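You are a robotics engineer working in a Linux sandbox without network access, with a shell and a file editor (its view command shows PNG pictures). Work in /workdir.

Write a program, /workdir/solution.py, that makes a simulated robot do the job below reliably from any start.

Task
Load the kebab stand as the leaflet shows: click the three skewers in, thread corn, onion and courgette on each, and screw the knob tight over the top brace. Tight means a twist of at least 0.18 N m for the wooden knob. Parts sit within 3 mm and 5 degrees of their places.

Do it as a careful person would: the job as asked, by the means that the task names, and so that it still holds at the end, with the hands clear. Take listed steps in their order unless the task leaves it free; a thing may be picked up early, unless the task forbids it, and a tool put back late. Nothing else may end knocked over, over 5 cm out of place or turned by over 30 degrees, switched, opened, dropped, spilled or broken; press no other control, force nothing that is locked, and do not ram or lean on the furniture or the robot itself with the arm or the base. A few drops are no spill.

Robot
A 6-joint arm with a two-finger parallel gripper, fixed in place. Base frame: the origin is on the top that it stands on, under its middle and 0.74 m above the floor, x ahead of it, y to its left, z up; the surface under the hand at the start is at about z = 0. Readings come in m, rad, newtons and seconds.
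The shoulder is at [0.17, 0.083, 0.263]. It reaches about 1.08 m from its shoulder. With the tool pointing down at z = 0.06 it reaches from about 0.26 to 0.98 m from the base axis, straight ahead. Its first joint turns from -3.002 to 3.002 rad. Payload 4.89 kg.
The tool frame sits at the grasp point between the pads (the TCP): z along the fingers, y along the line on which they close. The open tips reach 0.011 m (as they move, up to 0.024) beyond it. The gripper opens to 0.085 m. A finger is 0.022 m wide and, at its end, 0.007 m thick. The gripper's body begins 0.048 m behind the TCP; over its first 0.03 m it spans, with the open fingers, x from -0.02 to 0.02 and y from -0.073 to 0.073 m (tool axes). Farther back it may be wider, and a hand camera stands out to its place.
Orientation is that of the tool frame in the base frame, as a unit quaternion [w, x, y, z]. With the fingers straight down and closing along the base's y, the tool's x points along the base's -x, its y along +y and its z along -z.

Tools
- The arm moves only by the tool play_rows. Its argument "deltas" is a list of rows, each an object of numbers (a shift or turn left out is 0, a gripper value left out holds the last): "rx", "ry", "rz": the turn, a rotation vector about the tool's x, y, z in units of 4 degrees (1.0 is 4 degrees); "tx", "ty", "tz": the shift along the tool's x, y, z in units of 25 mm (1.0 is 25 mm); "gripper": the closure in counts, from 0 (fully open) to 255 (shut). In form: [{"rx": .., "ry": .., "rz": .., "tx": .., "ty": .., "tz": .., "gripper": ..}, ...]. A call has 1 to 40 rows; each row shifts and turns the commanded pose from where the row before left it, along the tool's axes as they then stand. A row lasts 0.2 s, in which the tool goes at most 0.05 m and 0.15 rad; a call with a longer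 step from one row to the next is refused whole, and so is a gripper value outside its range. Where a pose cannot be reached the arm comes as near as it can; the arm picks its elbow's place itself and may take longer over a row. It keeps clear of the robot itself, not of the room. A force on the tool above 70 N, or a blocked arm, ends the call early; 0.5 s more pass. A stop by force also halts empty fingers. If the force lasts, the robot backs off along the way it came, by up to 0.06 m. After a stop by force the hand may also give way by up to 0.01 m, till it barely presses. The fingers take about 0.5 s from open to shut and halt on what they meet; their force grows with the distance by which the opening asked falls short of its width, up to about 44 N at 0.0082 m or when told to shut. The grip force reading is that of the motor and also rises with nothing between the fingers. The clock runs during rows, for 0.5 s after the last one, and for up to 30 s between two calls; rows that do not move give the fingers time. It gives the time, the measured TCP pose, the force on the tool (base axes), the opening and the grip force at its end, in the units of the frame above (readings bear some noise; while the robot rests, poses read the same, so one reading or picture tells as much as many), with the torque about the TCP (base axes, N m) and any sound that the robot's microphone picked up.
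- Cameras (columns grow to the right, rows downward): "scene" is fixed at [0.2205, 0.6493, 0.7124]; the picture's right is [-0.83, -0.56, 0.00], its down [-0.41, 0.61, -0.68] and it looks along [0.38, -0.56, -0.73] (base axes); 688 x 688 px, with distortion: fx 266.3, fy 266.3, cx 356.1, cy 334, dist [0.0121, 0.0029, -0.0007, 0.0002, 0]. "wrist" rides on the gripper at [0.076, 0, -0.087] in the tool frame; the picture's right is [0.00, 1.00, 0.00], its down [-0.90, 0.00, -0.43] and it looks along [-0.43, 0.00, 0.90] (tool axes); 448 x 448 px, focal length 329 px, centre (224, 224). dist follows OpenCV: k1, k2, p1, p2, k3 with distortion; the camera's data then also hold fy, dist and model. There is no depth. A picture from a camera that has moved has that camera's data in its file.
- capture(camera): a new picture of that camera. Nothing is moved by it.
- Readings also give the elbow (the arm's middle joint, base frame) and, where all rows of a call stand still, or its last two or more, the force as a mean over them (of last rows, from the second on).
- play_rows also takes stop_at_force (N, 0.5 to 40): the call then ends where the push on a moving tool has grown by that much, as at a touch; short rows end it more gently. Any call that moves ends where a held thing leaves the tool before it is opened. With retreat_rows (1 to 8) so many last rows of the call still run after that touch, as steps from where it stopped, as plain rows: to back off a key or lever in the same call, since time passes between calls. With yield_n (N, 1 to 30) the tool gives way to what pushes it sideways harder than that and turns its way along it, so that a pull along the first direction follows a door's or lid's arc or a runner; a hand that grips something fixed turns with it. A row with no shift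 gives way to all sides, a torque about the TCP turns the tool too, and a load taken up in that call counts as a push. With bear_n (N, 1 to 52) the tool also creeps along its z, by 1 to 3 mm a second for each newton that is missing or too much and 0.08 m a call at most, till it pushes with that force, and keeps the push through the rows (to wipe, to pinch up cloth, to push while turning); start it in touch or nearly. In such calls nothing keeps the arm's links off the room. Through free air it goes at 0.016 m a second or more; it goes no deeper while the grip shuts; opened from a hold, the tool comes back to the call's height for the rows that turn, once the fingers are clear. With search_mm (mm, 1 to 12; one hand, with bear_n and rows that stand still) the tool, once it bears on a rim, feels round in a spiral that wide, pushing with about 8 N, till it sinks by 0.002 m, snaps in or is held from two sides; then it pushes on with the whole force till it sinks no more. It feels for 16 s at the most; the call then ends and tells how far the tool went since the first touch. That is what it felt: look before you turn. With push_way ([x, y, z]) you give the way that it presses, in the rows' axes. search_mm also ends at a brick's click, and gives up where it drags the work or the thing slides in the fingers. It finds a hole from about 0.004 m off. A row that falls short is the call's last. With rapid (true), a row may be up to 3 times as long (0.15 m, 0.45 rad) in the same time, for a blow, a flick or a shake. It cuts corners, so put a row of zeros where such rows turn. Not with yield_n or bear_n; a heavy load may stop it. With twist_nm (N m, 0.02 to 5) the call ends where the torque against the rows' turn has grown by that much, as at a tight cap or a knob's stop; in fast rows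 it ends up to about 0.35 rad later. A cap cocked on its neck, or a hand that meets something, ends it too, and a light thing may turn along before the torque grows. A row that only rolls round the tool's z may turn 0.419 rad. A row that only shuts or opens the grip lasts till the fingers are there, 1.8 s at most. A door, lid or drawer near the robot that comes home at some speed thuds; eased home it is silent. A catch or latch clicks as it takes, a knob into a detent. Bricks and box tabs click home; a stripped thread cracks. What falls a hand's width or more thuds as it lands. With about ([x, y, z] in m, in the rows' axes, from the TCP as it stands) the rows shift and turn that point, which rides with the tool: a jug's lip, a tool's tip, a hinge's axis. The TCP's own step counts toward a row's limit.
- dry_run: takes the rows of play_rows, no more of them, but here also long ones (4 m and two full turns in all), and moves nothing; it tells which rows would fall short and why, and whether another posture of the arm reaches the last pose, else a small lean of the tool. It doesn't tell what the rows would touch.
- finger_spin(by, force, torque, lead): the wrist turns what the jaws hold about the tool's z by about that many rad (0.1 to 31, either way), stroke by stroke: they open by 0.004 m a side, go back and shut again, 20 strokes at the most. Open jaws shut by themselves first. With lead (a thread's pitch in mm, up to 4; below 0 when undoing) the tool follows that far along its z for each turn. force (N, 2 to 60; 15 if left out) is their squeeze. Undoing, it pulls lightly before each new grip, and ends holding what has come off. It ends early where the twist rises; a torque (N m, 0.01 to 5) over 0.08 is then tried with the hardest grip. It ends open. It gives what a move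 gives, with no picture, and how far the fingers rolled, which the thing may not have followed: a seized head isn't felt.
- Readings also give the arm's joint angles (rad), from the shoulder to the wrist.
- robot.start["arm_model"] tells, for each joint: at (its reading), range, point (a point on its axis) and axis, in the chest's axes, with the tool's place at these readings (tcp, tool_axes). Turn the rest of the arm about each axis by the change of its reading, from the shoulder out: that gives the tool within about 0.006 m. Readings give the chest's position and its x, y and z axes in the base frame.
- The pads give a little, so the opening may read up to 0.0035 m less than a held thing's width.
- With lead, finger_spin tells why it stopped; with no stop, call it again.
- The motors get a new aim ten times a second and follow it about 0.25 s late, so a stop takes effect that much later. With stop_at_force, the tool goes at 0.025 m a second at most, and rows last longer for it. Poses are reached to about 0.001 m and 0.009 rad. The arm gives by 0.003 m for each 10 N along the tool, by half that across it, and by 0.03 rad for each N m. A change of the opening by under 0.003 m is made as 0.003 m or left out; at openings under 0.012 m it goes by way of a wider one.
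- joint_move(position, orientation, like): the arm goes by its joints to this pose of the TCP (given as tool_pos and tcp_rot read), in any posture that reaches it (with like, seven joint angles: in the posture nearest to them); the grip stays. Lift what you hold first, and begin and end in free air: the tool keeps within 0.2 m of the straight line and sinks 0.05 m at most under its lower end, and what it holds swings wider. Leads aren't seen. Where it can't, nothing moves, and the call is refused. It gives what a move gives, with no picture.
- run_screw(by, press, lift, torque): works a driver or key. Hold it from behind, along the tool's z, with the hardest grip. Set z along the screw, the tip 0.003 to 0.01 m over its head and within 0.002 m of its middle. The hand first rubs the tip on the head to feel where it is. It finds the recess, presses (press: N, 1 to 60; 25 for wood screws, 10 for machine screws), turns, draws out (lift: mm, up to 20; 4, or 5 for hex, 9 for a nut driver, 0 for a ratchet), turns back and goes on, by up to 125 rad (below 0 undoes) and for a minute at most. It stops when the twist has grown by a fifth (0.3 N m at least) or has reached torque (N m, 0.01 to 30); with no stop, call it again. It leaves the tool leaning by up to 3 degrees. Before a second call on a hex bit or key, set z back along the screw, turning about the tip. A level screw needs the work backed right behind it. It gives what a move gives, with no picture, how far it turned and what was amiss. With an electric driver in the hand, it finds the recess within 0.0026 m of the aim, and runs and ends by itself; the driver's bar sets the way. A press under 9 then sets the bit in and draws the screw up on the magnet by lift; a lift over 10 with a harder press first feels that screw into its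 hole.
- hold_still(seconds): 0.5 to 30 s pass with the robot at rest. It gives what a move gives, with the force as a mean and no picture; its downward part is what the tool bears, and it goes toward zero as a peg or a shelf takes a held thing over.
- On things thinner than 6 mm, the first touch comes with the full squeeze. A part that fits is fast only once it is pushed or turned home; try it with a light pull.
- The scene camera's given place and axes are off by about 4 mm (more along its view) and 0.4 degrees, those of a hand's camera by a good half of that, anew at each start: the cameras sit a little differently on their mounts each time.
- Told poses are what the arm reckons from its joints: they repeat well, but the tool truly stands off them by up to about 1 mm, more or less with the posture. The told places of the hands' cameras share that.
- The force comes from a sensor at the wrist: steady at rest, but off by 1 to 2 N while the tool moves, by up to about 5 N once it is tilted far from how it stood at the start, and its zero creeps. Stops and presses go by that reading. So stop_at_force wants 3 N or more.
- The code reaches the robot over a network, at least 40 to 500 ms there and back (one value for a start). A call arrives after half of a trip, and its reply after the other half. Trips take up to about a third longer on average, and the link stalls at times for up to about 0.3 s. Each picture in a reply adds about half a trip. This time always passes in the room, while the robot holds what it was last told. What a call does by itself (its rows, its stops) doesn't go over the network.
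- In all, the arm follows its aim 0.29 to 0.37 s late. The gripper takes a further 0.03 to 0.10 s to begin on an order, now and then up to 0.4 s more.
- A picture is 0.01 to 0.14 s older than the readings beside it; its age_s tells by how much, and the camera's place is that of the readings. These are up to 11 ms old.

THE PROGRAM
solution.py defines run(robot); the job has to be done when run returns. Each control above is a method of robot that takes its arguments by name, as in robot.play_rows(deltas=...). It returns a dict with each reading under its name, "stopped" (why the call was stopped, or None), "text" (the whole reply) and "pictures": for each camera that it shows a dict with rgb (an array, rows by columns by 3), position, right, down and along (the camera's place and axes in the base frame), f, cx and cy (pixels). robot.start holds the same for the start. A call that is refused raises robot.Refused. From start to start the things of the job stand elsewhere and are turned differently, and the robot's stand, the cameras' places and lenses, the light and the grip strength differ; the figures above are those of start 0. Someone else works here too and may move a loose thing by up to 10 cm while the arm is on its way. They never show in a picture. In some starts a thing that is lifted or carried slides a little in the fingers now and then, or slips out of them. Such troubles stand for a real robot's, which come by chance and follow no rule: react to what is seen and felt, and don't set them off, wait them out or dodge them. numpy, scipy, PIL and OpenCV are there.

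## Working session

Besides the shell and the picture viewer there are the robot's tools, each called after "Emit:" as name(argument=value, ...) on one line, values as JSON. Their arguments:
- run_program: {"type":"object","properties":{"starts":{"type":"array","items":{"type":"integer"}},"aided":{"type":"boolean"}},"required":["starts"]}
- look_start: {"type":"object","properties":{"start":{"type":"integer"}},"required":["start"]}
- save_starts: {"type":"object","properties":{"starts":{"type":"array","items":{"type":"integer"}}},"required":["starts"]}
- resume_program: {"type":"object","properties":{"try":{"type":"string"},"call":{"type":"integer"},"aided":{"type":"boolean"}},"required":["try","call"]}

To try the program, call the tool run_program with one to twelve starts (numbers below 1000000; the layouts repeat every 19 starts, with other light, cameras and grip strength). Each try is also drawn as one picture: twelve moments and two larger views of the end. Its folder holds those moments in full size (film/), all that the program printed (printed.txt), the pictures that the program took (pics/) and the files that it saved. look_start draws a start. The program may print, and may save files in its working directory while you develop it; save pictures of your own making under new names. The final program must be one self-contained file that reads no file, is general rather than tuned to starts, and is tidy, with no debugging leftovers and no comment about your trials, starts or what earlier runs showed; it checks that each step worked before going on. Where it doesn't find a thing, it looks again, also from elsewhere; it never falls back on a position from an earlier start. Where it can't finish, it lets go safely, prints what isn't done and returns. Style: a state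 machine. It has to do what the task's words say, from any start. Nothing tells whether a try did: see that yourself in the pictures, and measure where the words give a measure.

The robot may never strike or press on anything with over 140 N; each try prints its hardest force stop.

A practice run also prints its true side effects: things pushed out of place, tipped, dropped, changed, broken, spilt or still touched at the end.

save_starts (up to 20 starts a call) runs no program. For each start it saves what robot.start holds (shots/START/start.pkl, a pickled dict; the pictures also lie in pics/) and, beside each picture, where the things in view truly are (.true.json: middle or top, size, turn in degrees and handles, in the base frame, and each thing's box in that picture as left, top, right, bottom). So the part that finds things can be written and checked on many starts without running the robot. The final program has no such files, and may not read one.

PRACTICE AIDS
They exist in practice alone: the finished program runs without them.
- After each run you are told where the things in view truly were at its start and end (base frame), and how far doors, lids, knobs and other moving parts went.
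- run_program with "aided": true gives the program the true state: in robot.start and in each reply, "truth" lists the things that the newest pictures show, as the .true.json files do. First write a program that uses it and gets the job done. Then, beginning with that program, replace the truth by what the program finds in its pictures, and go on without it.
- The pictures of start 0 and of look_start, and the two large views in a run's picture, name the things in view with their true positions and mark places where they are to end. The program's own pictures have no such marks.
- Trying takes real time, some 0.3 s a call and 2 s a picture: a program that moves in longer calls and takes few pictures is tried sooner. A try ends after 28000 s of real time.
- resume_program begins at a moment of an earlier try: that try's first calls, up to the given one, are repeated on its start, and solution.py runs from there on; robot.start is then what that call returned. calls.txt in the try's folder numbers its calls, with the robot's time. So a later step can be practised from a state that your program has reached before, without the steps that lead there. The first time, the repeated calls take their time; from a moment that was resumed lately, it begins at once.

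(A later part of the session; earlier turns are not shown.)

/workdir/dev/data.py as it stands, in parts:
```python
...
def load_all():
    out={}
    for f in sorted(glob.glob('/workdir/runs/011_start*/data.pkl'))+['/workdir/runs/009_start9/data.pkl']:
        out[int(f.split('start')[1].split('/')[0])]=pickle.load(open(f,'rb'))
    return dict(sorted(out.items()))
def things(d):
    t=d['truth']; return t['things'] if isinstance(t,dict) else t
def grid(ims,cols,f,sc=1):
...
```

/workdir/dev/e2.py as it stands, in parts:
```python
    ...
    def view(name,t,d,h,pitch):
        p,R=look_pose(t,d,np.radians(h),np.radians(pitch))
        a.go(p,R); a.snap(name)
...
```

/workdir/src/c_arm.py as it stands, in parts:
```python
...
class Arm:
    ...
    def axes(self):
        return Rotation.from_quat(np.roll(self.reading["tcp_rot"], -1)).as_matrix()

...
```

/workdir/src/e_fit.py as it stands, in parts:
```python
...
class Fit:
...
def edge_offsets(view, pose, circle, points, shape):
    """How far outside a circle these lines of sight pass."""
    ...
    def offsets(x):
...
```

```bash
cd /workdir && ls -la . src dev runs | head -120 && cat src/a_head.py src/b_geom.py src/c_arm.py
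```

```text
.:
total 44
drwxr-xr-x  8 agent agent  4096 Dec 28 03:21 .
drwxr-xr-x 22 root  root   4096 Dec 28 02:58 ..
drwxr-xr-x  2 agent agent  4096 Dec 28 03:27 dev
drwxr-xr-x  2 agent agent  4096 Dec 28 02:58 pics
drwxr-xr-x 22 agent agent  4096 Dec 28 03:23 runs
drwxr-xr-x 21 agent agent  4096 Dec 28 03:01 shots
-rw-r--r--  1 agent agent 11225 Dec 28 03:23 solution.py
drwxr-xr-x  2 agent agent  4096 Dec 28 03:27 src
drwxr-xr-x  3 agent agent  4096 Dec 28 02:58 start0

dev:
total 19808
drwxr-xr-x 2 agent agent     4096 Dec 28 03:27 .
drwxr-xr-x 8 agent agent     4096 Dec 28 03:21 ..
-rw-r--r-- 1 agent agent     3360 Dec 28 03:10 base.py
-rw-r--r-- 1 agent agent     1768 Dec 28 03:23 c1.py
-rw-r--r-- 1 agent agent      894 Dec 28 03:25 data.py
-rw-r--r-- 1 agent agent      589 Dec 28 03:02 e1.py
-rw-r--r-- 1 agent agent     1064 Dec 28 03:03 e2.py
-rw-r--r-- 1 agent agent     1387 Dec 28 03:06 e3.py
-rw-r--r-- 1 agent agent     1569 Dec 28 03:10 e4.py
-rw-r--r-- 1 agent agent     1078 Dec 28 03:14 e5.py
-rw-r--r-- 1 agent agent     1879 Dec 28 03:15 e6.py
-rw-r--r-- 1 agent agent     1465 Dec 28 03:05 geo.py
-rw-r--r-- 1 agent agent    98304 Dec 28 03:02 l.png
-rw-r--r-- 1 agent agent      530 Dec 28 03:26 lib.py
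-rw-r--r-- 1 agent agent      600 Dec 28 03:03 mont.py
-rw-r--r-- 1 agent agent      922 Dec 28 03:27 mounts.pkl
-rw-r--r-- 1 agent agent 11118886 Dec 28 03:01 s.png
-rw-r--r-- 1 agent agent      358 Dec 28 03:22 t.py
-rw-r--r-- 1 agent agent     1069 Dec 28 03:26 t1.py
-rw-r--r-- 1 agent agent     1215 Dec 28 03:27 t2.py
-rw-r--r-- 1 agent agent  2601786 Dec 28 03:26 v.png
-rw-r--r-- 1 agent agent   702599 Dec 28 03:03 v0.png
-rw-r--r-- 1 agent agent  5679919 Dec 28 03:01 w.png

runs:
total 88
drwxr-xr-x 22 agent agent 4096 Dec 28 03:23 .
drwxr-xr-x  8 agent agent 4096 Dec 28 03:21 ..
drwxr-xr-x  3 agent agent 4096 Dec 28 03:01 002_start1
drwxr-xr-x  4 agent agent 4096 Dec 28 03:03 003_start1
drwxr-xr-x  4 agent agent 4096 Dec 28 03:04 004_start9
drwxr-xr-x  4 agent agent 4096 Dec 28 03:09 005_start9
drwxr-xr-x  4 agent agent 4096 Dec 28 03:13 006_start9
drwxr-xr-x  4 agent agent 4096 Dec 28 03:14 007_start9
drwxr-xr-x  4 agent agent 4096 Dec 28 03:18 008_start9
drwxr-xr-x  4 agent agent 4096 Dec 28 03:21 009_start14
drwxr-xr-x  4 agent agent 4096 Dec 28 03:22 009_start9
drwxr-xr-x  4 agent agent 4096 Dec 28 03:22 010_start14
drwxr-xr-x  4 agent agent 4096 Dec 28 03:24 011_start0
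drwxr-xr-x  4 agent agent 4096 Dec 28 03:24 011_start12
drwxr-xr-x  4 agent agent 4096 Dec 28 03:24 011_start14
drwxr-xr-x  4 agent agent 4096 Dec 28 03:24 011_start15
drwxr-xr-x  4 agent agent 4096 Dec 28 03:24 011_start17
drwxr-xr-x  4 agent agent 4096 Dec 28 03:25 011_start2
drwxr-xr-x  4 agent agent 4096 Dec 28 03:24 011_start4
drwxr-xr-x  4 agent agent 4096 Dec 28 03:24 011_start5
drwxr-xr-x  4 agent agent 4096 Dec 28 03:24 011_start6
drwxr-xr-x  4 agent agent 4096 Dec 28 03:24 011_start8

src:
total 40
drwxr-xr-x 2 agent agent 4096 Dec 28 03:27 .
drwxr-xr-x 8 agent agent 4096 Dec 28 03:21 ..
-rw-r--r-- 1 agent agent  594 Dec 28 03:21 a_head.py
-rw-r--r-- 1 agent agent 1302 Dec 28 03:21 b_geom.py
-rw-r--r-- 1 agent agent 7561 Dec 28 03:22 c_arm.py
-rw-r--r-- 1 agent agent 5284 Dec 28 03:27 d_view.py
-rw-r--r-- 1 agent agent 5463 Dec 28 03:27 e_fit.py
"""Load the vegetable kebab stand: skewers, corn, onion, courgette, top brace, knob.

The parts are found with the hand camera, each is looked at again just before it is
gripped, and the stand is measured again just before a part goes on. Lengths are in
metres, angles in radians, forces in newtons.
"""
import itertools
from dataclasses import dataclass, field

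import cv2
import numpy as np
from scipy import ndimage
from scipy.optimize import least_squares
from scipy.spatial.transform import Rotation

UP = np.array([0.0, 0.0, 1.0])
TOOL_DOWN = np.diag([-1.0, 1.0, -1.0])
deg = np.radians


# ---------------------------------------------------------------- geometry

def turn(rotvec):
    return Rotation.from_rotvec(np.array(rotvec, float)).as_matrix()


def rotvec(matrix):
    return Rotation.from_matrix(matrix).as_rotvec()


def norm(v):
    return np.linalg.norm(v, axis=-1)


def unit(v):
    return np.asarray(v, float) / np.linalg.norm(v)


def wrap(angle, period=2 * np.pi):
    return (angle + period / 2) % period - period / 2


def level(angle):
    """Level unit vector(s) with this bearing."""
    return np.stack([np.cos(angle), np.sin(angle), np.zeros_like(angle)], -1)


def bearing(v):
    return np.arctan2(v[1], v[0])


def at_height(p, z):
    return np.array([p[0], p[1], z])


def flat_distance(a, b):
    return norm(np.asarray(a)[..., :2] - np.asarray(b)[..., :2])


def swing(axis):
    """The shortest rotation that takes the vertical to this axis."""
    normal = np.cross(UP, axis)
    return turn(normal / max(norm(normal), 1e-9) * np.arctan2(norm(normal), axis[2]))


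def attitude(heading, lean=0.0, axis=UP):
    """Tool axes for fingers that point down `axis`, with the camera looking towards
    `heading`; `lean` swings the finger tips that way, about the closing line."""
    return swing(axis) @ turn([0, 0, heading]) @ turn([0, -lean, 0]) @ TOOL_DOWN


# ---------------------------------------------------------------- the arm

class Setback(Exception):
    """A step did not work out; the state machine decides what to try next."""


class Kinematics:
    """Closed-form posture of the arm (elbow up), from the robot's own description."""

    def __init__(self, start):
        model = start["arm_model"]
        points, axes = np.array(model["point"]), np.array(model["axis"])
        self.pivot = np.array(start["chest position"]) + points[0]
        side = axes[1]

        def in_plane(v):
            return norm(v - (v @ side) * side)

        self.upper = in_plane(points[3] - points[1])
        self.fore = in_plane(points[4] - points[3])
        self.offset = (points[5] - points[0]) @ side
        self.wrist = (points[6] - points[5]) @ np.cross(side, -axes[6])
        self.hand = (np.array(model["tcp"]) - points[5]) @ axes[6]
        self.bend_range = model["range"][3]
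        self.roll_limit = model["range"][6][1]

    def frame(self, p, R):
        """The wrist's centre, the first joint's angle and the last joint's."""
        centre = p - self.hand * R[:, 2]
        out = centre - self.pivot
        pan = bearing(out) - np.arcsin(min(1.0, self.offset / norm(out[:2])))
        back = unit(np.cross(level(pan + np.pi / 2), R[:, 2]))
        return centre, pan, back, np.arctan2(R[:, 0] @ np.cross(R[:, 2], back), R[:, 0] @ back)

    def links(self, p, R):
        """Points along the wrist and the forearm, or None for a pose out of reach."""
        centre, pan, back, roll = self.frame(p, R)
        knuckle = centre + abs(self.wrist) * back
        end = knuckle - self.offset * level(pan + np.pi / 2)
        span = norm(end - self.pivot)
        bend = np.arccos(np.clip((span ** 2 - self.upper ** 2 - self.fore ** 2)
                                 / (2 * self.upper * self.fore), -1, 1))
        if (not self.bend_range[0] + 0.28 < bend < self.bend_range[1] - 0.03
                or abs(roll) > self.roll_limit - 0.12 or (end - self.pivot) @ level(pan) < 0.06):
            return None
        along = (end - self.pivot) / span
        rise = np.arcsin(self.fore * np.sin(bend) / span)
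        elbow = self.pivot + turn(-rise * level(pan + np.pi / 2)) @ along * self.upper
        return np.vstack([np.linspace(centre, knuckle, 3), np.linspace(knuckle, end, 4),
                          np.linspace(end, elbow, 10)])


class Arm:
    """Moves the tool and keeps track of the commanded pose (p, R)."""

    def __init__(self, robot):
        self.robot = robot
        self.kin = Kinematics(robot.start)
        self.reading = robot.start
        self.sounds = []
        self.p, self.R = self.position, self.axes
        self.adrift = True

    @property
    def position(self):
        return np.array(self.reading["tool_pos"], float)

    @property
    def axes(self):
        return Rotation.from_quat(np.roll(self.reading["tcp_rot"], -1)).as_matrix()

    @property
    def force(self):
        return np.array(self.reading.get("mean force", self.reading["ft_force"]), float)

    @property
    def gap(self):
        return self.reading["finger_gap"]

    def call(self, control, **arguments):
        try:
            self.reading = getattr(self.robot, control)(**arguments)
        except self.robot.Refused as why:
            raise Setback(f"{control} was refused: {why}") from why
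        if self.reading.get("heard"):
            self.sounds.append(str(self.reading["heard"]))
        return self.reading["stopped"]

    def heard(self, *words):
        return any(word in sound for sound in self.sounds for word in words)

    def lose_track(self):
        """After a call that steers by itself, the measured pose stands in for the commanded."""
        self.p, self.R, self.adrift = self.position, self.axes, True

    def settle(self):
        """In free air: make the commanded pose exactly known again."""
        if self.adrift:
            quaternion = np.roll(Rotation.from_matrix(self.R).as_quat(), 1)
            self.call("joint_move", position=self.p.tolist(), orientation=quaternion.tolist(),
                      like=list(self.reading["joint angles"]))
            self.adrift = False

    def rows(self, path):
        rows, p, R = [], self.p, self.R
        for q, S in path:
            step = np.r_[R.T @ (q - p) / 0.025, rotvec(R.T @ S) / deg(4)]
            rows.append(dict(zip(("tx", "ty", "tz", "rx", "ry", "rz"), step.tolist())))
            p, R = q, S
        return rows

    def straight(self, p, R, step, start=None):
        p0, R0 = start or (self.p, self.R)
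        spin = rotvec(R0.T @ R)
        n = int(max(1, np.ceil(norm(p - p0) / step), np.ceil(norm(spin) / 0.14)))
        return [(p0 + (p - p0) * s, R0 @ turn(spin * s)) for s in np.arange(1, n + 1) / n]

    def around(self, p, R, start=None, step=0.04, spin=0.14):
        """A path that circles the first joint and never rolls the wrist through its stop."""
        def coordinates(p, R):
            centre, pan, _, roll = self.kin.frame(p, R)
            out = centre - self.kin.pivot
            tilt = turn([0, 0, -pan]) @ R @ turn([0, 0, -roll]) @ TOOL_DOWN
            return np.r_[pan, roll, turn([0, 0, -pan]) @ out, rotvec(tilt)]

        def pose(c):
            pan = turn([0, 0, c[0]])
            R = pan @ turn(c[5:]) @ TOOL_DOWN @ turn([0, 0, c[1]])
            return self.kin.pivot + pan @ c[2:5] + self.kin.hand * R[:, 2], R

        first = start or (self.p, self.R)
        a, b = coordinates(*first), coordinates(p, R)
        for n in itertools.count(max(1, int(norm(p - first[0]) / step))):
            path = [pose(a + (b - a) * s) for s in np.arange(1, n + 1) / n]
            if all(norm(v[0] - u[0]) <= step and norm(rotvec(u[1].T @ v[1])) <= spin
                   for u, v in zip([first] + path, path)):
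                return path

    def follow(self, path, rest=0, **options):
        """Play a path; returns why it stopped, if it did."""
        while path:
            part, path = path[:38], path[38:]
            origin = self.p
            stopped = self.call("play_rows", deltas=self.rows(part) + [{}] * (0 if path else rest),
                                **options)
            self.p, self.R = part[-1]
            if stopped and "as was asked" in stopped and norm(self.p - origin) > 1e-6:
                way = unit(self.p - origin)
                self.p, self.adrift = origin + way * ((self.position - origin) @ way), True
            elif stopped:
                self.lose_track()
            if stopped:
                return stopped
        return None

    def move(self, path, rest=0):
        """Follow a path through free air."""
        stopped = self.follow(path, rest)
        if stopped or norm(self.position - self.p) > 0.006:
            self.lose_track()
            raise Setback(f"a move did not arrive: {stopped or self.reading['text'].splitlines()[-1]}")

    def line(self, p, R=None, step=0.04, rest=0):
        self.move(self.straight(p, self.R if R is None else R, step), rest)

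    def feel(self, p, force, step=0.005):
        """Go towards p until the push has grown by `force`; true at a touch."""
        return bool(self.follow(self.straight(p, self.R, step), stop_at_force=force))

    def can_follow(self, path):
        reply = self.robot.dry_run(deltas=self.rows(path[:40]))
        return "fall short" not in reply["text"]

    def jaws(self, opening):
        counts = int(np.clip(round(255 * (1 - opening / 0.085)), 0, 255))
        self.call("play_rows", deltas=[{"gripper": counts}])
```

```bash
cd /workdir && cat src/d_view.py src/e_fit.py dev/lib.py dev/data.py dev/t2.py dev/c1.py
```

```text
# ---------------------------------------------------------------- pictures

CAMERA_AT = np.array([0.076, 0.0, -0.087])     # in the tool frame
TABLE_BLUE = np.array([0.78, 1.0, 1.11])


def tip_reach(gap):
    """How far the finger tips stand beyond the TCP at this opening."""
    return np.sqrt(0.057 ** 2 - (gap / 2 - 0.006) ** 2) - 0.0328


def finger_boxes(gap):
    """Both fingers as (low corner, high corner) boxes in the tool frame."""
    half, tip = gap / 2, tip_reach(gap)
    left = [((-0.011, half, tip - 0.018), (0.011, half + 0.008, tip)),
            ((-0.012, half, tip - 0.040), (0.012, half + 0.018, tip - 0.018)),
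            ((-0.020, half, tip - 0.070), (0.020, 0.050 + 0.27 * gap, tip - 0.040))]
    return left + [((a[0], -b[1], a[2]), (b[0], -a[1], b[2])) for a, b in left]


def corners(box):
    return np.array(list(itertools.product(*zip(*box))))


class View:
    """A picture with its camera. `mount` corrects the camera's stated place and axes."""

    def __init__(self, picture, mount=np.zeros(6)):
        self.picture = picture
        self.rgb = np.asarray(picture["rgb"], np.float32)
        self.stated = np.array([picture[k] for k in ("right", "down", "along")], float).T
        self.mount(mount)
        self.clear = np.ones(self.rgb.shape[:2], np.float32)
        self.balance()

    def mount(self, correction):
        self.origin = np.array(self.picture["position"], float) + self.stated @ correction[:3]
        self.axes = self.stated @ turn(correction[3:])

    def balance(self):
        """Scale the colours so that the blue table looks the same in any light."""
        smooth = cv2.GaussianBlur(self.rgb, (0, 0), 1.5)
        r, g, b = np.moveaxis(smooth, -1, 0)
        bluish = (b > 1.17 * r) & (g > 1.12 * r) & (b > 0.93 * g) & (g > 0.6 * np.median(g))
        table = np.median(smooth[bluish], 0) if bluish.mean() > 0.01 else 110 * TABLE_BLUE
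        self.colour = (self.rgb * TABLE_BLUE / table).astype(np.float32)

    def hide(self, points):
        """Leave out of account what the convex hull of these points covers."""
        depth = (points - self.origin) @ self.axes[:, 2]
        outline = cv2.convexHull(np.round(self.pixels(points[depth > 0.01])).astype(np.int32))
        cv2.fillConvexPoly(self.clear, outline, 0.0)
        cv2.polylines(self.clear, [outline], True, 0.0, 9)

    def pixels(self, points):
        x, y, z = np.moveaxis((points - self.origin) @ self.axes, -1, 0)
        behind = z < 1e-3
        x, y = (np.where(behind, 3.0, np.clip(v / np.maximum(z, 1e-3), -3, 3)) for v in (x, y))
        k1, k2, p1, p2, k3 = self.picture.get("dist", np.zeros(5))
        s = np.minimum(x * x + y * y, 4.0)
        radial = 1 + s * (k1 + s * (k2 + s * k3))
        u = x * radial + 2 * p1 * x * y + p2 * (s + 2 * x * x)
        v = y * radial + p1 * (s + 2 * y * y) + 2 * p2 * x * y
        f = self.picture["f"]
        return np.stack([self.picture["cx"] - 0.5 + f * u,
                         self.picture["cy"] - 0.5 + self.picture.get("fy", f) * v], -1)

    def sample(self, points):
        """Colours at a 2-D array of points in space, and whether each is in plain sight."""
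        uv = self.pixels(points).astype(np.float32)
        colour = cv2.remap(self.colour, uv, None, cv2.INTER_CUBIC, borderMode=cv2.BORDER_REPLICATE)
        return np.maximum(colour, 0.01), cv2.remap(self.clear, uv, None, cv2.INTER_LINEAR) > 0.99

    def slide(self, points, anchor, normal=UP):
        """Move points along their lines of sight onto a plane."""
        rays = points - self.origin
        return self.origin + rays * (((anchor - self.origin) @ normal) / (rays @ normal))[..., None]

    def footprint(self, z):
        """A point in the middle of what the picture shows at this height."""
        return self.slide(self.origin + self.axes @ [0, -0.1, 1], z * UP)


class Chart:
    """A square, level grid of points, for pictures redrawn as if seen from straight above."""

    def __init__(self, centre, half, cell):
        self.cell = cell
        ticks = np.arange(-round(half / cell), round(half / cell) + 1) * cell
        x, y = np.meshgrid(ticks, ticks, indexing="ij")
        self.points = np.asarray(centre, float) + np.stack([x, y, 0 * x], -1)

    def ring_mean(self, image, inner, outer):
        n = int(np.ceil(outer / self.cell))
        r = np.hypot(*np.mgrid[-n:n + 1, -n:n + 1]) * self.cell
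        kernel = np.clip(np.minimum(outer - r, r - inner if inner else 1) / self.cell + 0.5, 0, 1)
        return cv2.filter2D(image.astype(np.float32), -1, kernel / kernel.sum())

    def peaks(self, score, floor, spacing, most=12):
        top = score == ndimage.maximum_filter(score, size=2 * int(spacing / self.cell) + 1)
        found = np.argwhere(top & (score > floor))
        return [self.points[i, j] for i, j in sorted(found, key=lambda ij: -score[tuple(ij)])[:most]]


def rings(centre, radii, count=48, axis=UP):
    """Points on concentric circles: an array of radii by bearings by 3."""
    spokes = level(np.arange(count) * 2 * np.pi / count) @ swing(axis).T
    return centre + np.asarray(radii)[:, None, None] * spokes


def light(colour):
    return colour.mean(-1)


def blueness(colour):
    return (colour[..., 2] - colour[..., 0]) / (colour[..., 2] + colour[..., 0])


# ---------------------------------------------------------------- measuring round edges

@dataclass
class Pose:
    """Where a thing is; its z axis is the axis of the round part."""
    origin: np.ndarray
    axes: np.ndarray = field(default_factory=lambda: np.eye(3))

    @property
    def axis(self):
        return self.axes[:, 2]

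    @property
    def yaw(self):
        return bearing(self.axes[:, 0])

    @property
    def tilt(self):
        return np.arccos(np.clip(self.axis[2], -1, 1))

    def point(self, local):
        return self.origin + np.asarray(local, float) @ self.axes.T

    def changed(self, by):
        """Shifted and turned along its own axes."""
        return Pose(self.point(by[:3]), self.axes @ turn(by[3:]))

    def seen_from(self, p, R):
        return Pose(R.T @ (self.origin - p), R.T @ self.axes)

    def carried_by(self, p, R):
        return Pose(p + R @ self.origin, R @ self.axes)


def green(colour):
    return colour[..., 1]


def darkness(colour):
    return -light(colour)


def not_blue(colour):
    return -2 * blueness(colour)


@dataclass
class Circle:
    """A round edge of a thing, across which `signal` falls on the way out."""
    centre: tuple
    radius: float
    signal: object = green
    oval: float = 0.0        # how far it may be out of round
    depth: float = 0.0       # for an outline: the height of the cylinder below it
    band: float = 0.002      # how wide the surfaces on its two sides are


@dataclass
class Fit:
    pose: Pose
    support: np.ndarray      # for each circle, the share of its edge that was found in place
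    error: float
    radii: np.ndarray
    mount: np.ndarray


SPOKES = 64


def edge_points(view, pose, circle, reach):
    """Points on the lines of sight to a circle's edge, searched within `reach` of its guess."""
    step = 0.0002
    centre = pose.point(np.array(circle.centre) - circle.depth / 2 * UP)
    pixel = norm(centre - view.origin) / view.picture["f"]
    span = int(max(circle.band, 1.5 * pixel) / step)
    n = int(reach / step) + span
    points = rings(centre, circle.radius + np.arange(-n, n + 1) * step, SPOKES, pose.axis)
    colour, clear = view.sample(points)
    signal = circle.signal(colour)
    broad = ndimage.correlate1d(signal, np.r_[np.ones(span), 0, -np.ones(span)] / span, axis=0)
    sharp = -ndimage.gaussian_filter1d(signal, 0.6 * pixel / step, axis=0, order=1)
    coarse = span + np.argmax(broad[span:-span], 0)
    near = abs(np.arange(len(signal))[:, None] - coarse) <= max(0.0008, pixel) / step
    best = np.clip(np.argmax(np.where(near, sharp, -9), 0), 1, len(signal) - 2)
    spoke = np.arange(SPOKES)
    a, b, c = (sharp[best + k, spoke] for k in (-1, 0, 1))
    good = ((b >= a) & (b >= c) & (broad[coarse, spoke] > 0.1)
            & ndimage.minimum_filter1d(clear, 2 * span, axis=0)[best, spoke])
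    between = (a - c) / np.minimum(2 * (a - 2 * b + c), -1e-9)
    found = points[best, spoke] + between[:, None] * (points[1] - points[0])
    return found[good], clear[n].sum()


def edge_offsets(view, pose, circle, points, shape):
    """How far outside a circle these lines of sight pass."""
    def in_plane(drop):
        centre = pose.point(np.array(circle.centre) - drop * UP)
        return ((view.slide(points, centre, pose.axis) - centre) @ pose.axes)[:, :2]

    out = in_plane(0.0)
    if circle.depth:
        down = in_plane(circle.depth) - out
        out = out + down * np.clip(-(out * down).sum(1) / (down * down).sum(1), 0, 1)[:, None]
    twice = 2 * np.arctan2(out[:, 1], out[:, 0])
    return norm(out) - circle.radius - shape @ [np.ones_like(twice), np.cos(twice), np.sin(twice)]


def fit_circles(views, pose, circles, give, reaches=(0.003, 0.0015), mount=None):
    """Fit a thing's pose to its round edges. `give` tells how far each of the six coordinates
    may be off (0: it is known). With `mount`, the camera's mounting is fitted as well."""
    pairs = list(itertools.product(views, enumerate(circles)))
    scale = np.r_[give, np.repeat([0.003, deg(0.3)], 3) * (mount is not None),
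                  np.ravel([(0.0006, c.oval, c.oval) for c in circles])]
    free = scale > 0
    values = np.zeros(len(scale))
    values[6:12] = 0 if mount is None else mount

    def offsets(x):
        values[free] = x * scale[free]
        if mount is not None:
            for view in views:
                view.mount(values[6:12])
        shapes, moved = values[12:].reshape(-1, 3), pose.changed(values[:6])
        return [edge_offsets(view, moved, circle, points, shapes[k])
                for (view, (k, circle)), (points, _) in zip(pairs, edges)]

    for reach in reaches:
        now = pose.changed(values[:6])
        edges = [edge_points(view, now, circle, reach) for view, (_, circle) in pairs]
        x = least_squares(lambda x: np.concatenate([*offsets(x), 0.0002 * x]) / 0.0003,
                          values[free] / scale[free], loss="cauchy", xtol=1e-5, ftol=1e-5,
                          x_scale="jac").x
        rest = offsets(x)
    hits, seen = np.zeros((2, len(circles)))
    for (_, (k, circle)), (_, visible), off in zip(pairs, edges, rest):
        hits[k] += (abs(off) < 0.0008 + circle.oval / 2).sum()
        seen[k] += max(visible, SPOKES / 2)
    rest = np.concatenate(rest)
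    return Fit(pose.changed(values[:6]), hits / seen, np.median(abs(rest)) if len(rest) else 1.0,
               values[12::3] + [c.radius for c in circles], values[6:12].copy())

import sys,glob; sys.path.insert(0,'/workdir/dev')
from data import *
exec(''.join(open(f).read() for f in sorted(glob.glob('/workdir/src/[a-z]_*.py'))))
np.set_printoptions(precision=4,suppress=True,linewidth=200)
def mkview(d,mount=np.zeros(6)):
    v=View(d['pic'],mount)
    for b in finger_boxes(d['gap']): v.hide(d['p']+corners(b)@d['R'].T)
    return v
def show(v,c,half,cell,mark=None):
    ch=Chart(c,half,cell); col,ok=v.sample(ch.points); im=np.clip(col*115*(0.6+0.4*ok[...,None]),0,255).astype(np.uint8)
    return im
import pickle,glob,numpy as np,cv2
def load_all():
    out={}
    for f in sorted(glob.glob('/workdir/runs/011_start*/data.pkl'))+['/workdir/runs/009_start9/data.pkl']:
        out[int(f.split('start')[1].split('/')[0])]=pickle.load(open(f,'rb'))
    return dict(sorted(out.items()))
def things(d):
    t=d['truth']; return t['things'] if isinstance(t,dict) else t
def grid(ims,cols,f,sc=1):
    ims=[np.ascontiguousarray(i) for i in ims]
    h=max(i.shape[0] for i in ims); w=max(i.shape[1] for i in ims)
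    ims=[cv2.copyMakeBorder(i if i.ndim==3 else cv2.cvtColor(i,cv2.COLOR_GRAY2RGB),0,h-i.shape[0],0,w-i.shape[1],0) for i in ims]
    while len(ims)%cols: ims.append(ims[0]*0)
    m=np.vstack([np.hstack(ims[i:i+cols]) for i in range(0,len(ims),cols)])
    if sc!=1: m=cv2.resize(m,None,fx=sc,fy=sc,interpolation=cv2.INTER_AREA if sc<1 else cv2.INTER_CUBIC)
    cv2.imwrite(f,m[...,::-1])
exec(open('/workdir/dev/lib.py').read())
import time
A=load_all(); M={}
def stand_circles(R=0.0535,zs=0.0255,zr=0.02,rr=0.088):
    return [Circle(tuple(R*level(k*2*np.pi/3)+zs*UP),0.009) for k in range(3)]+[Circle((0,0,zr),rr,darkness)]
for s,D in A.items():
    if s==0: continue
    ds=[d for d in D if d['tag']=='stand']+[D[1]]; t=[t for t in things(ds[0]) if t['name']=='kebab stand'][0]
    vs=[mkview(d) for d in ds]
    p=Pose(at_height(t['centre'],0),turn([0,0,deg(t['yaw']-90)])); t0=time.time()
    f=fit_circles(vs,p,stand_circles(),[.01,.01,0,0,0,.1],(0.005,0.003,0.0015),np.zeros(6))
    M[s]=f.mount
    # free individual circles
    out=[]
    for c in stand_circles():
        g=fit_circles(vs[:3],Pose(f.pose.point(c.centre)),[Circle((0,0,0),c.radius,c.signal)],[.005,.005,.005,0,0,0],(0.0015,0.001))
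        out.append([flat_distance(g.pose.origin,f.pose.origin),g.pose.origin[2],g.radii[0]])
    out=np.array(out)*1e3
    print(s,((f.pose.origin-t['centre'])[:2]*1e3).round(1),f.support.round(2),round(f.error*1e3,3),(f.mount[:3]*1e3).round(1),np.degrees(f.mount[3:]).round(2),out[:3].mean(0).round(2),out[3].round(2),round(time.time()-t0,1))
pickle.dump(M,open('/workdir/dev/mounts.pkl','wb'))
import pickle,time
def truth(r):
    T={}; tr=r['truth']
    for t in (tr['things'] if isinstance(tr,dict) else tr): T.setdefault(t['name'],[]).append(t)
    return T
CAM=np.array([0.076,0,-0.087])
def run(robot):
    a=Arm(robot); T=truth(robot.start); D=[]; k=a.kin
    def snap(tag):
        r=robot.capture(camera='wrist'); D.append(dict(tag=tag,pic=dict(r['pictures']['wrist']),p=a.position,R=a.axes,gap=a.gap,truth=r['truth']))
    def look(tag,target,z,h,ahead,side=0):
        for lean in (0,-8,8,-16,16,-24,24,32):
            R=attitude(h,deg(lean)); d=R@[-np.sin(ahead),0,np.cos(ahead)]
            p=target-d*(z+0.087-target[2])/-d[2]-R@CAM+side*level(h+np.pi/2)
            if k.links(p,R) is None: continue
            path=a.around(p,R)
            if a.can_follow(path):
                a.move(path,rest=1); snap(tag); return
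        print('no view',tag)
    st=np.array(T['kebab stand'][0]['centre']); az=bearing(st-k.pivot); st[2]=0.025
    a.line(at_height(a.p,0.38)); a.settle()
    for r,side in ((0.37,1),(0.64,1),(0.91,1),(0.91,-1),(0.64,-1),(0.37,-1)):
        look('survey',at_height(k.pivot+r*level(az)+side*0.15*level(az+np.pi/2),0.02),0.37,az,deg(10))
    a.move(a.around(at_height(st,0.33),attitude(az)))
    for h in (0,115,-115): look('stand',st,0.215,az+deg(h),deg(12))
    things=[t for n in ('corn wheel','onion slice','courgette slice') for t in sorted(T[n],key=lambda t:-t['tilt'])[:1]]+T['wooden knob']+T['top brace']+T['steel skewer'][1:2]
    for t in things:
        c=np.array(t['centre']); h=bearing(c-k.pivot); c[2]=0.03
        for side in (1,-1):
            look(t['name'],c,0.33 if c[1]<-0.5 else 0.25 if t['name'] in('steel skewer','wooden knob') else 0.22,h,deg(14),side*0.065)
    pickle.dump(D,open('data.pkl','wb'))
```

```bash
cd /workdir && cat > dev/t3.py <<'EOF'
exec(open('/workdir/dev/lib.py').read())
A=load_all()
D=A[9]
grid([d['pic']['rgb'] for d in D[:12]],4,'dev/v.png',0.9)
for t in things(D[6]): print({k:v for k,v in t.items() if k!='box'})
print({k:(v if k!='rgb' else v.shape) for k,v in D[6]['pic'].items()})
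EOF
python3 dev/t3.py
```

```text
{'name': 'kebab stand', 'centre': [0.581, -0.28, 0.078], 'size': [0.176, 0.176, 0.156], 'yaw': 177.0, 'tilt': 0, 'foot_top_z': [0.0, 0.156]}
{'name': 'corn wheel', 'centre': [0.343, -0.275, 0.023], 'size': [0.045, 0.043, 0.03], 'yaw': 149.0, 'tilt': 0, 'foot_top_z': [0.008, 0.038]}
{'name': 'corn wheel', 'centre': [0.32, -0.027, 0.015], 'size': [0.045, 0.043, 0.03], 'yaw': -129.0, 'tilt': 0, 'foot_top_z': [0.0, 0.03]}
{'name': 'corn wheel', 'centre': [0.563, -0.084, 0.015], 'size': [0.045, 0.043, 0.03], 'yaw': -54.0, 'tilt': 0, 'foot_top_z': [0.0, 0.03]}
{'name': 'onion slice', 'centre': [0.236, -0.2, 0.018], 'size': [0.044, 0.042, 0.024], 'yaw': 62.0, 'tilt': 17, 'foot_top_z': [-0.002, 0.038]}
{'name': 'onion slice', 'centre': [0.525, -0.421, 0.012], 'size': [0.044, 0.042, 0.024], 'yaw': -25.0, 'tilt': 0, 'foot_top_z': [0.0, 0.024]}
{'name': 'onion slice', 'centre': [0.434, -0.087, 0.012], 'size': [0.044, 0.042, 0.024], 'yaw': 64.0, 'tilt': 0, 'foot_top_z': [0.0, 0.024]}
{'name': 'courgette slice', 'centre': [0.226, -0.32, 0.018], 'size': [0.042, 0.04, 0.027], 'yaw': 123.0, 'tilt': 12, 'foot_top_z': [-0.002, 0.037]}
{'name': 'courgette slice', 'centre': [0.447, -0.272, 0.022], 'size': [0.042, 0.04, 0.027], 'yaw': -116.0, 'tilt': 0, 'foot_top_z': [0.008, 0.035]}
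{'name': 'courgette slice', 'centre': [0.403, -0.387, 0.022], 'size': [0.042, 0.04, 0.027], 'yaw': -138.0, 'tilt': 0, 'foot_top_z': [0.008, 0.035]}
{'name': 'top brace', 'centre': [0.788, -0.166, 0.009], 'size': [0.113, 0.099, 0.018], 'yaw': 39.0, 'tilt': 0, 'foot_top_z': [0.0, 0.018]}
{'name': 'steel skewer', 'centre': [0.76, -0.3, 0.078], 'size': [0.025, 0.025, 0.137], 'yaw': 176.0, 'tilt': 0, 'foot_top_z': [0.009, 0.146]}
{'name': 'steel skewer', 'centre': [0.756, -0.354, 0.078], 'size': [0.025, 0.025, 0.137], 'yaw': 176.0, 'tilt': 0, 'foot_top_z': [0.009, 0.146]}
{'name': 'steel skewer', 'centre': [0.752, -0.409, 0.078], 'size': [0.025, 0.025, 0.137], 'yaw': 176.0, 'tilt': 0, 'foot_top_z': [0.009, 0.146]}
{'name': 'wooden knob', 'centre': [0.67, -0.089, 0.016], 'size': [0.032, 0.032, 0.031], 'yaw': 89.0, 'tilt': 0, 'foot_top_z': [0.0, 0.031]}
{'name': 'skewer block', 'centre': [0.756, -0.354, 0.012], 'size': [0.05, 0.16, 0.024], 'yaw': 176.0, 'tilt': 0, 'foot_top_z': [0.0, 0.024]}
{'position': array([ 0.5423, -0.2591,  0.3022]), 'right': array([0.4699, 0.8827, 0.0004]), 'down': array([ 0.7968, -0.4244,  0.43  ]), 'along': array([ 0.3798, -0.2017, -0.9028]), 'f': 329.1, 'cx': 224.0, 'cy': 224.0, 'age_s': 0.036, 'rgb': (448, 448, 3)}
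```

View /workdir/dev/v.png

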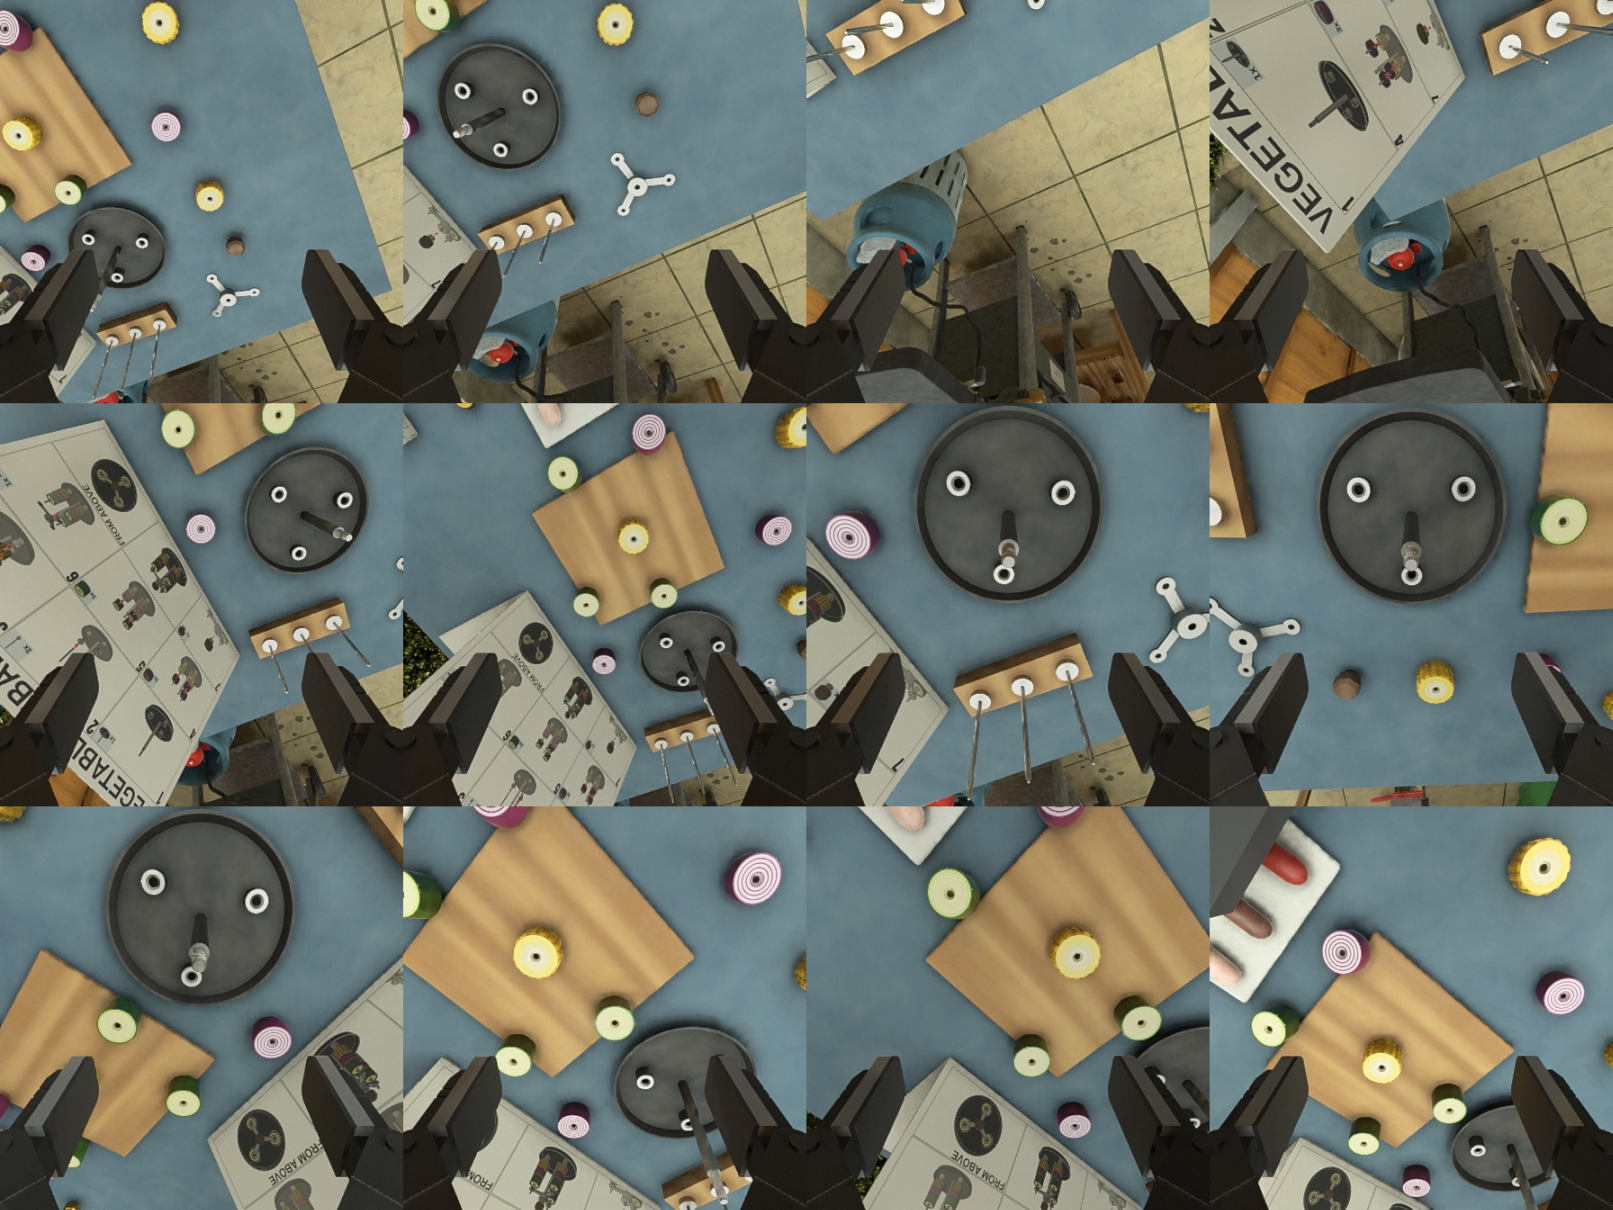

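```bash
cd /workdir && python3 - <<'EOF'
s=open('src/e_fit.py').read()
s=s.replace('''    """Points on the lines of sight to a circle's edge, searched within `reach` of its guess."""''','''    """Lines of sight to a circle's edge (camera frame), searched within `reach` of its guess."""''')
s=s.replace("    return found[good], clear[n].sum()","    return (found[good] - view.origin) @ view.axes, clear[n].sum()")
s=s.replace('''def edge_offsets(view, pose, circle, points, shape):
    """How far outside a circle these lines of sight pass."""
''','''def edge_offsets(view, pose, circle, rays, shape):
    """How far outside a circle these lines of sight pass."""
    points = view.origin + rays @ view.axes.T

''')
s=s.replace('''        x = least_squares(lambda x: np.concatenate([*offsets(x), 0.0002 * x]) / 0.0003,
''','''        x = least_squares(lambda x: np.concatenate([*offsets(x), 0.0002 * x]) / (reach / 5),
''')
open('src/e_fit.py','w').write(s)
EOF
sed -i 's/,0.009) for k/,0.0097) for k/' dev/t2.py; python3 dev/t2.py; nproc
```

```text
2 [ 0.  -1.6] [0.95 0.91 0.94 0.05] 0.175 [ 1.3 -3.2 -4.7] [-0.14  0.06  0.46] [53.44 25.81 10.21] [ 2.28 18.6  87.99] 0.3
4 [1.3 0.5] [1.   1.   0.99 0.04] 0.188 [-1.4 -3.6 -8.3] [-0.38  0.06  0.55] [53.43 25.77 10.59] [ 0.1  21.85 87.11] 0.3
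5 [-0.5  2. ] [0.93 0.92 0.91 0.12] 0.158 [-2.5  2.2  0. ] [0.12 0.06 0.17] [53.53 25.47 10.29] [ 0.33 16.89 89.15] 0.3
6 [-0.6 -1. ] [0.91 0.94 0.95 0.05] 0.156 [-2.9  0.3 -1.6] [-0.26  0.22  0.56] [53.42 25.87 10.27] [ 0.21 19.28 88.22] 0.2
8 [-0.  -0.9] [0.9  0.94 0.92 0.03] 0.169 [-3.5  0.3 -3.1] [-0.65  0.11  0.42] [53.43 25.96 10.3 ] [ 1.01 20.61 88.01] 0.2
9 [1.8 0.6] [0.94 0.96 0.96 0.03] 0.161 [-0.  -1.7 -3.5] [-0.4   0.01  0.46] [53.45 25.71 10.25] [ 0.09 17.81 85.88] 0.2
12 [1.3 0.7] [0.97 0.92 0.93 0.05] 0.18 [-0.  -3.7 -0.7] [-0.38 -0.27  0.24] [53.45 25.79 10.15] [ 0.47 19.46 88.29] 0.2
14 [-1.9 -0.2] [0.91 0.99 1.   0.02] 0.169 [-0.3  0.2 -2.1] [-0.62 -0.23  0.43] [53.46 25.74 10.47] [ 2.3  18.84 87.23] 0.3
15 [-1.6 -0.2] [0.91 0.93 0.96 0.03] 0.226 [ 0.7 -2.5 -2.9] [-0.11  0.26  0.44] [53.43 25.69 10.28] [ 0.24 19.34 88.5 ] 0.3
17 [ 1.1 -2.6] [0.91 0.94 0.92 0.07] 0.161 [-2.8 -0.8  2.3] [-0.29  0.15  0.73] [53.4  25.99 10.33] [ 0.5  15.06 87.69] 0.3
2
```

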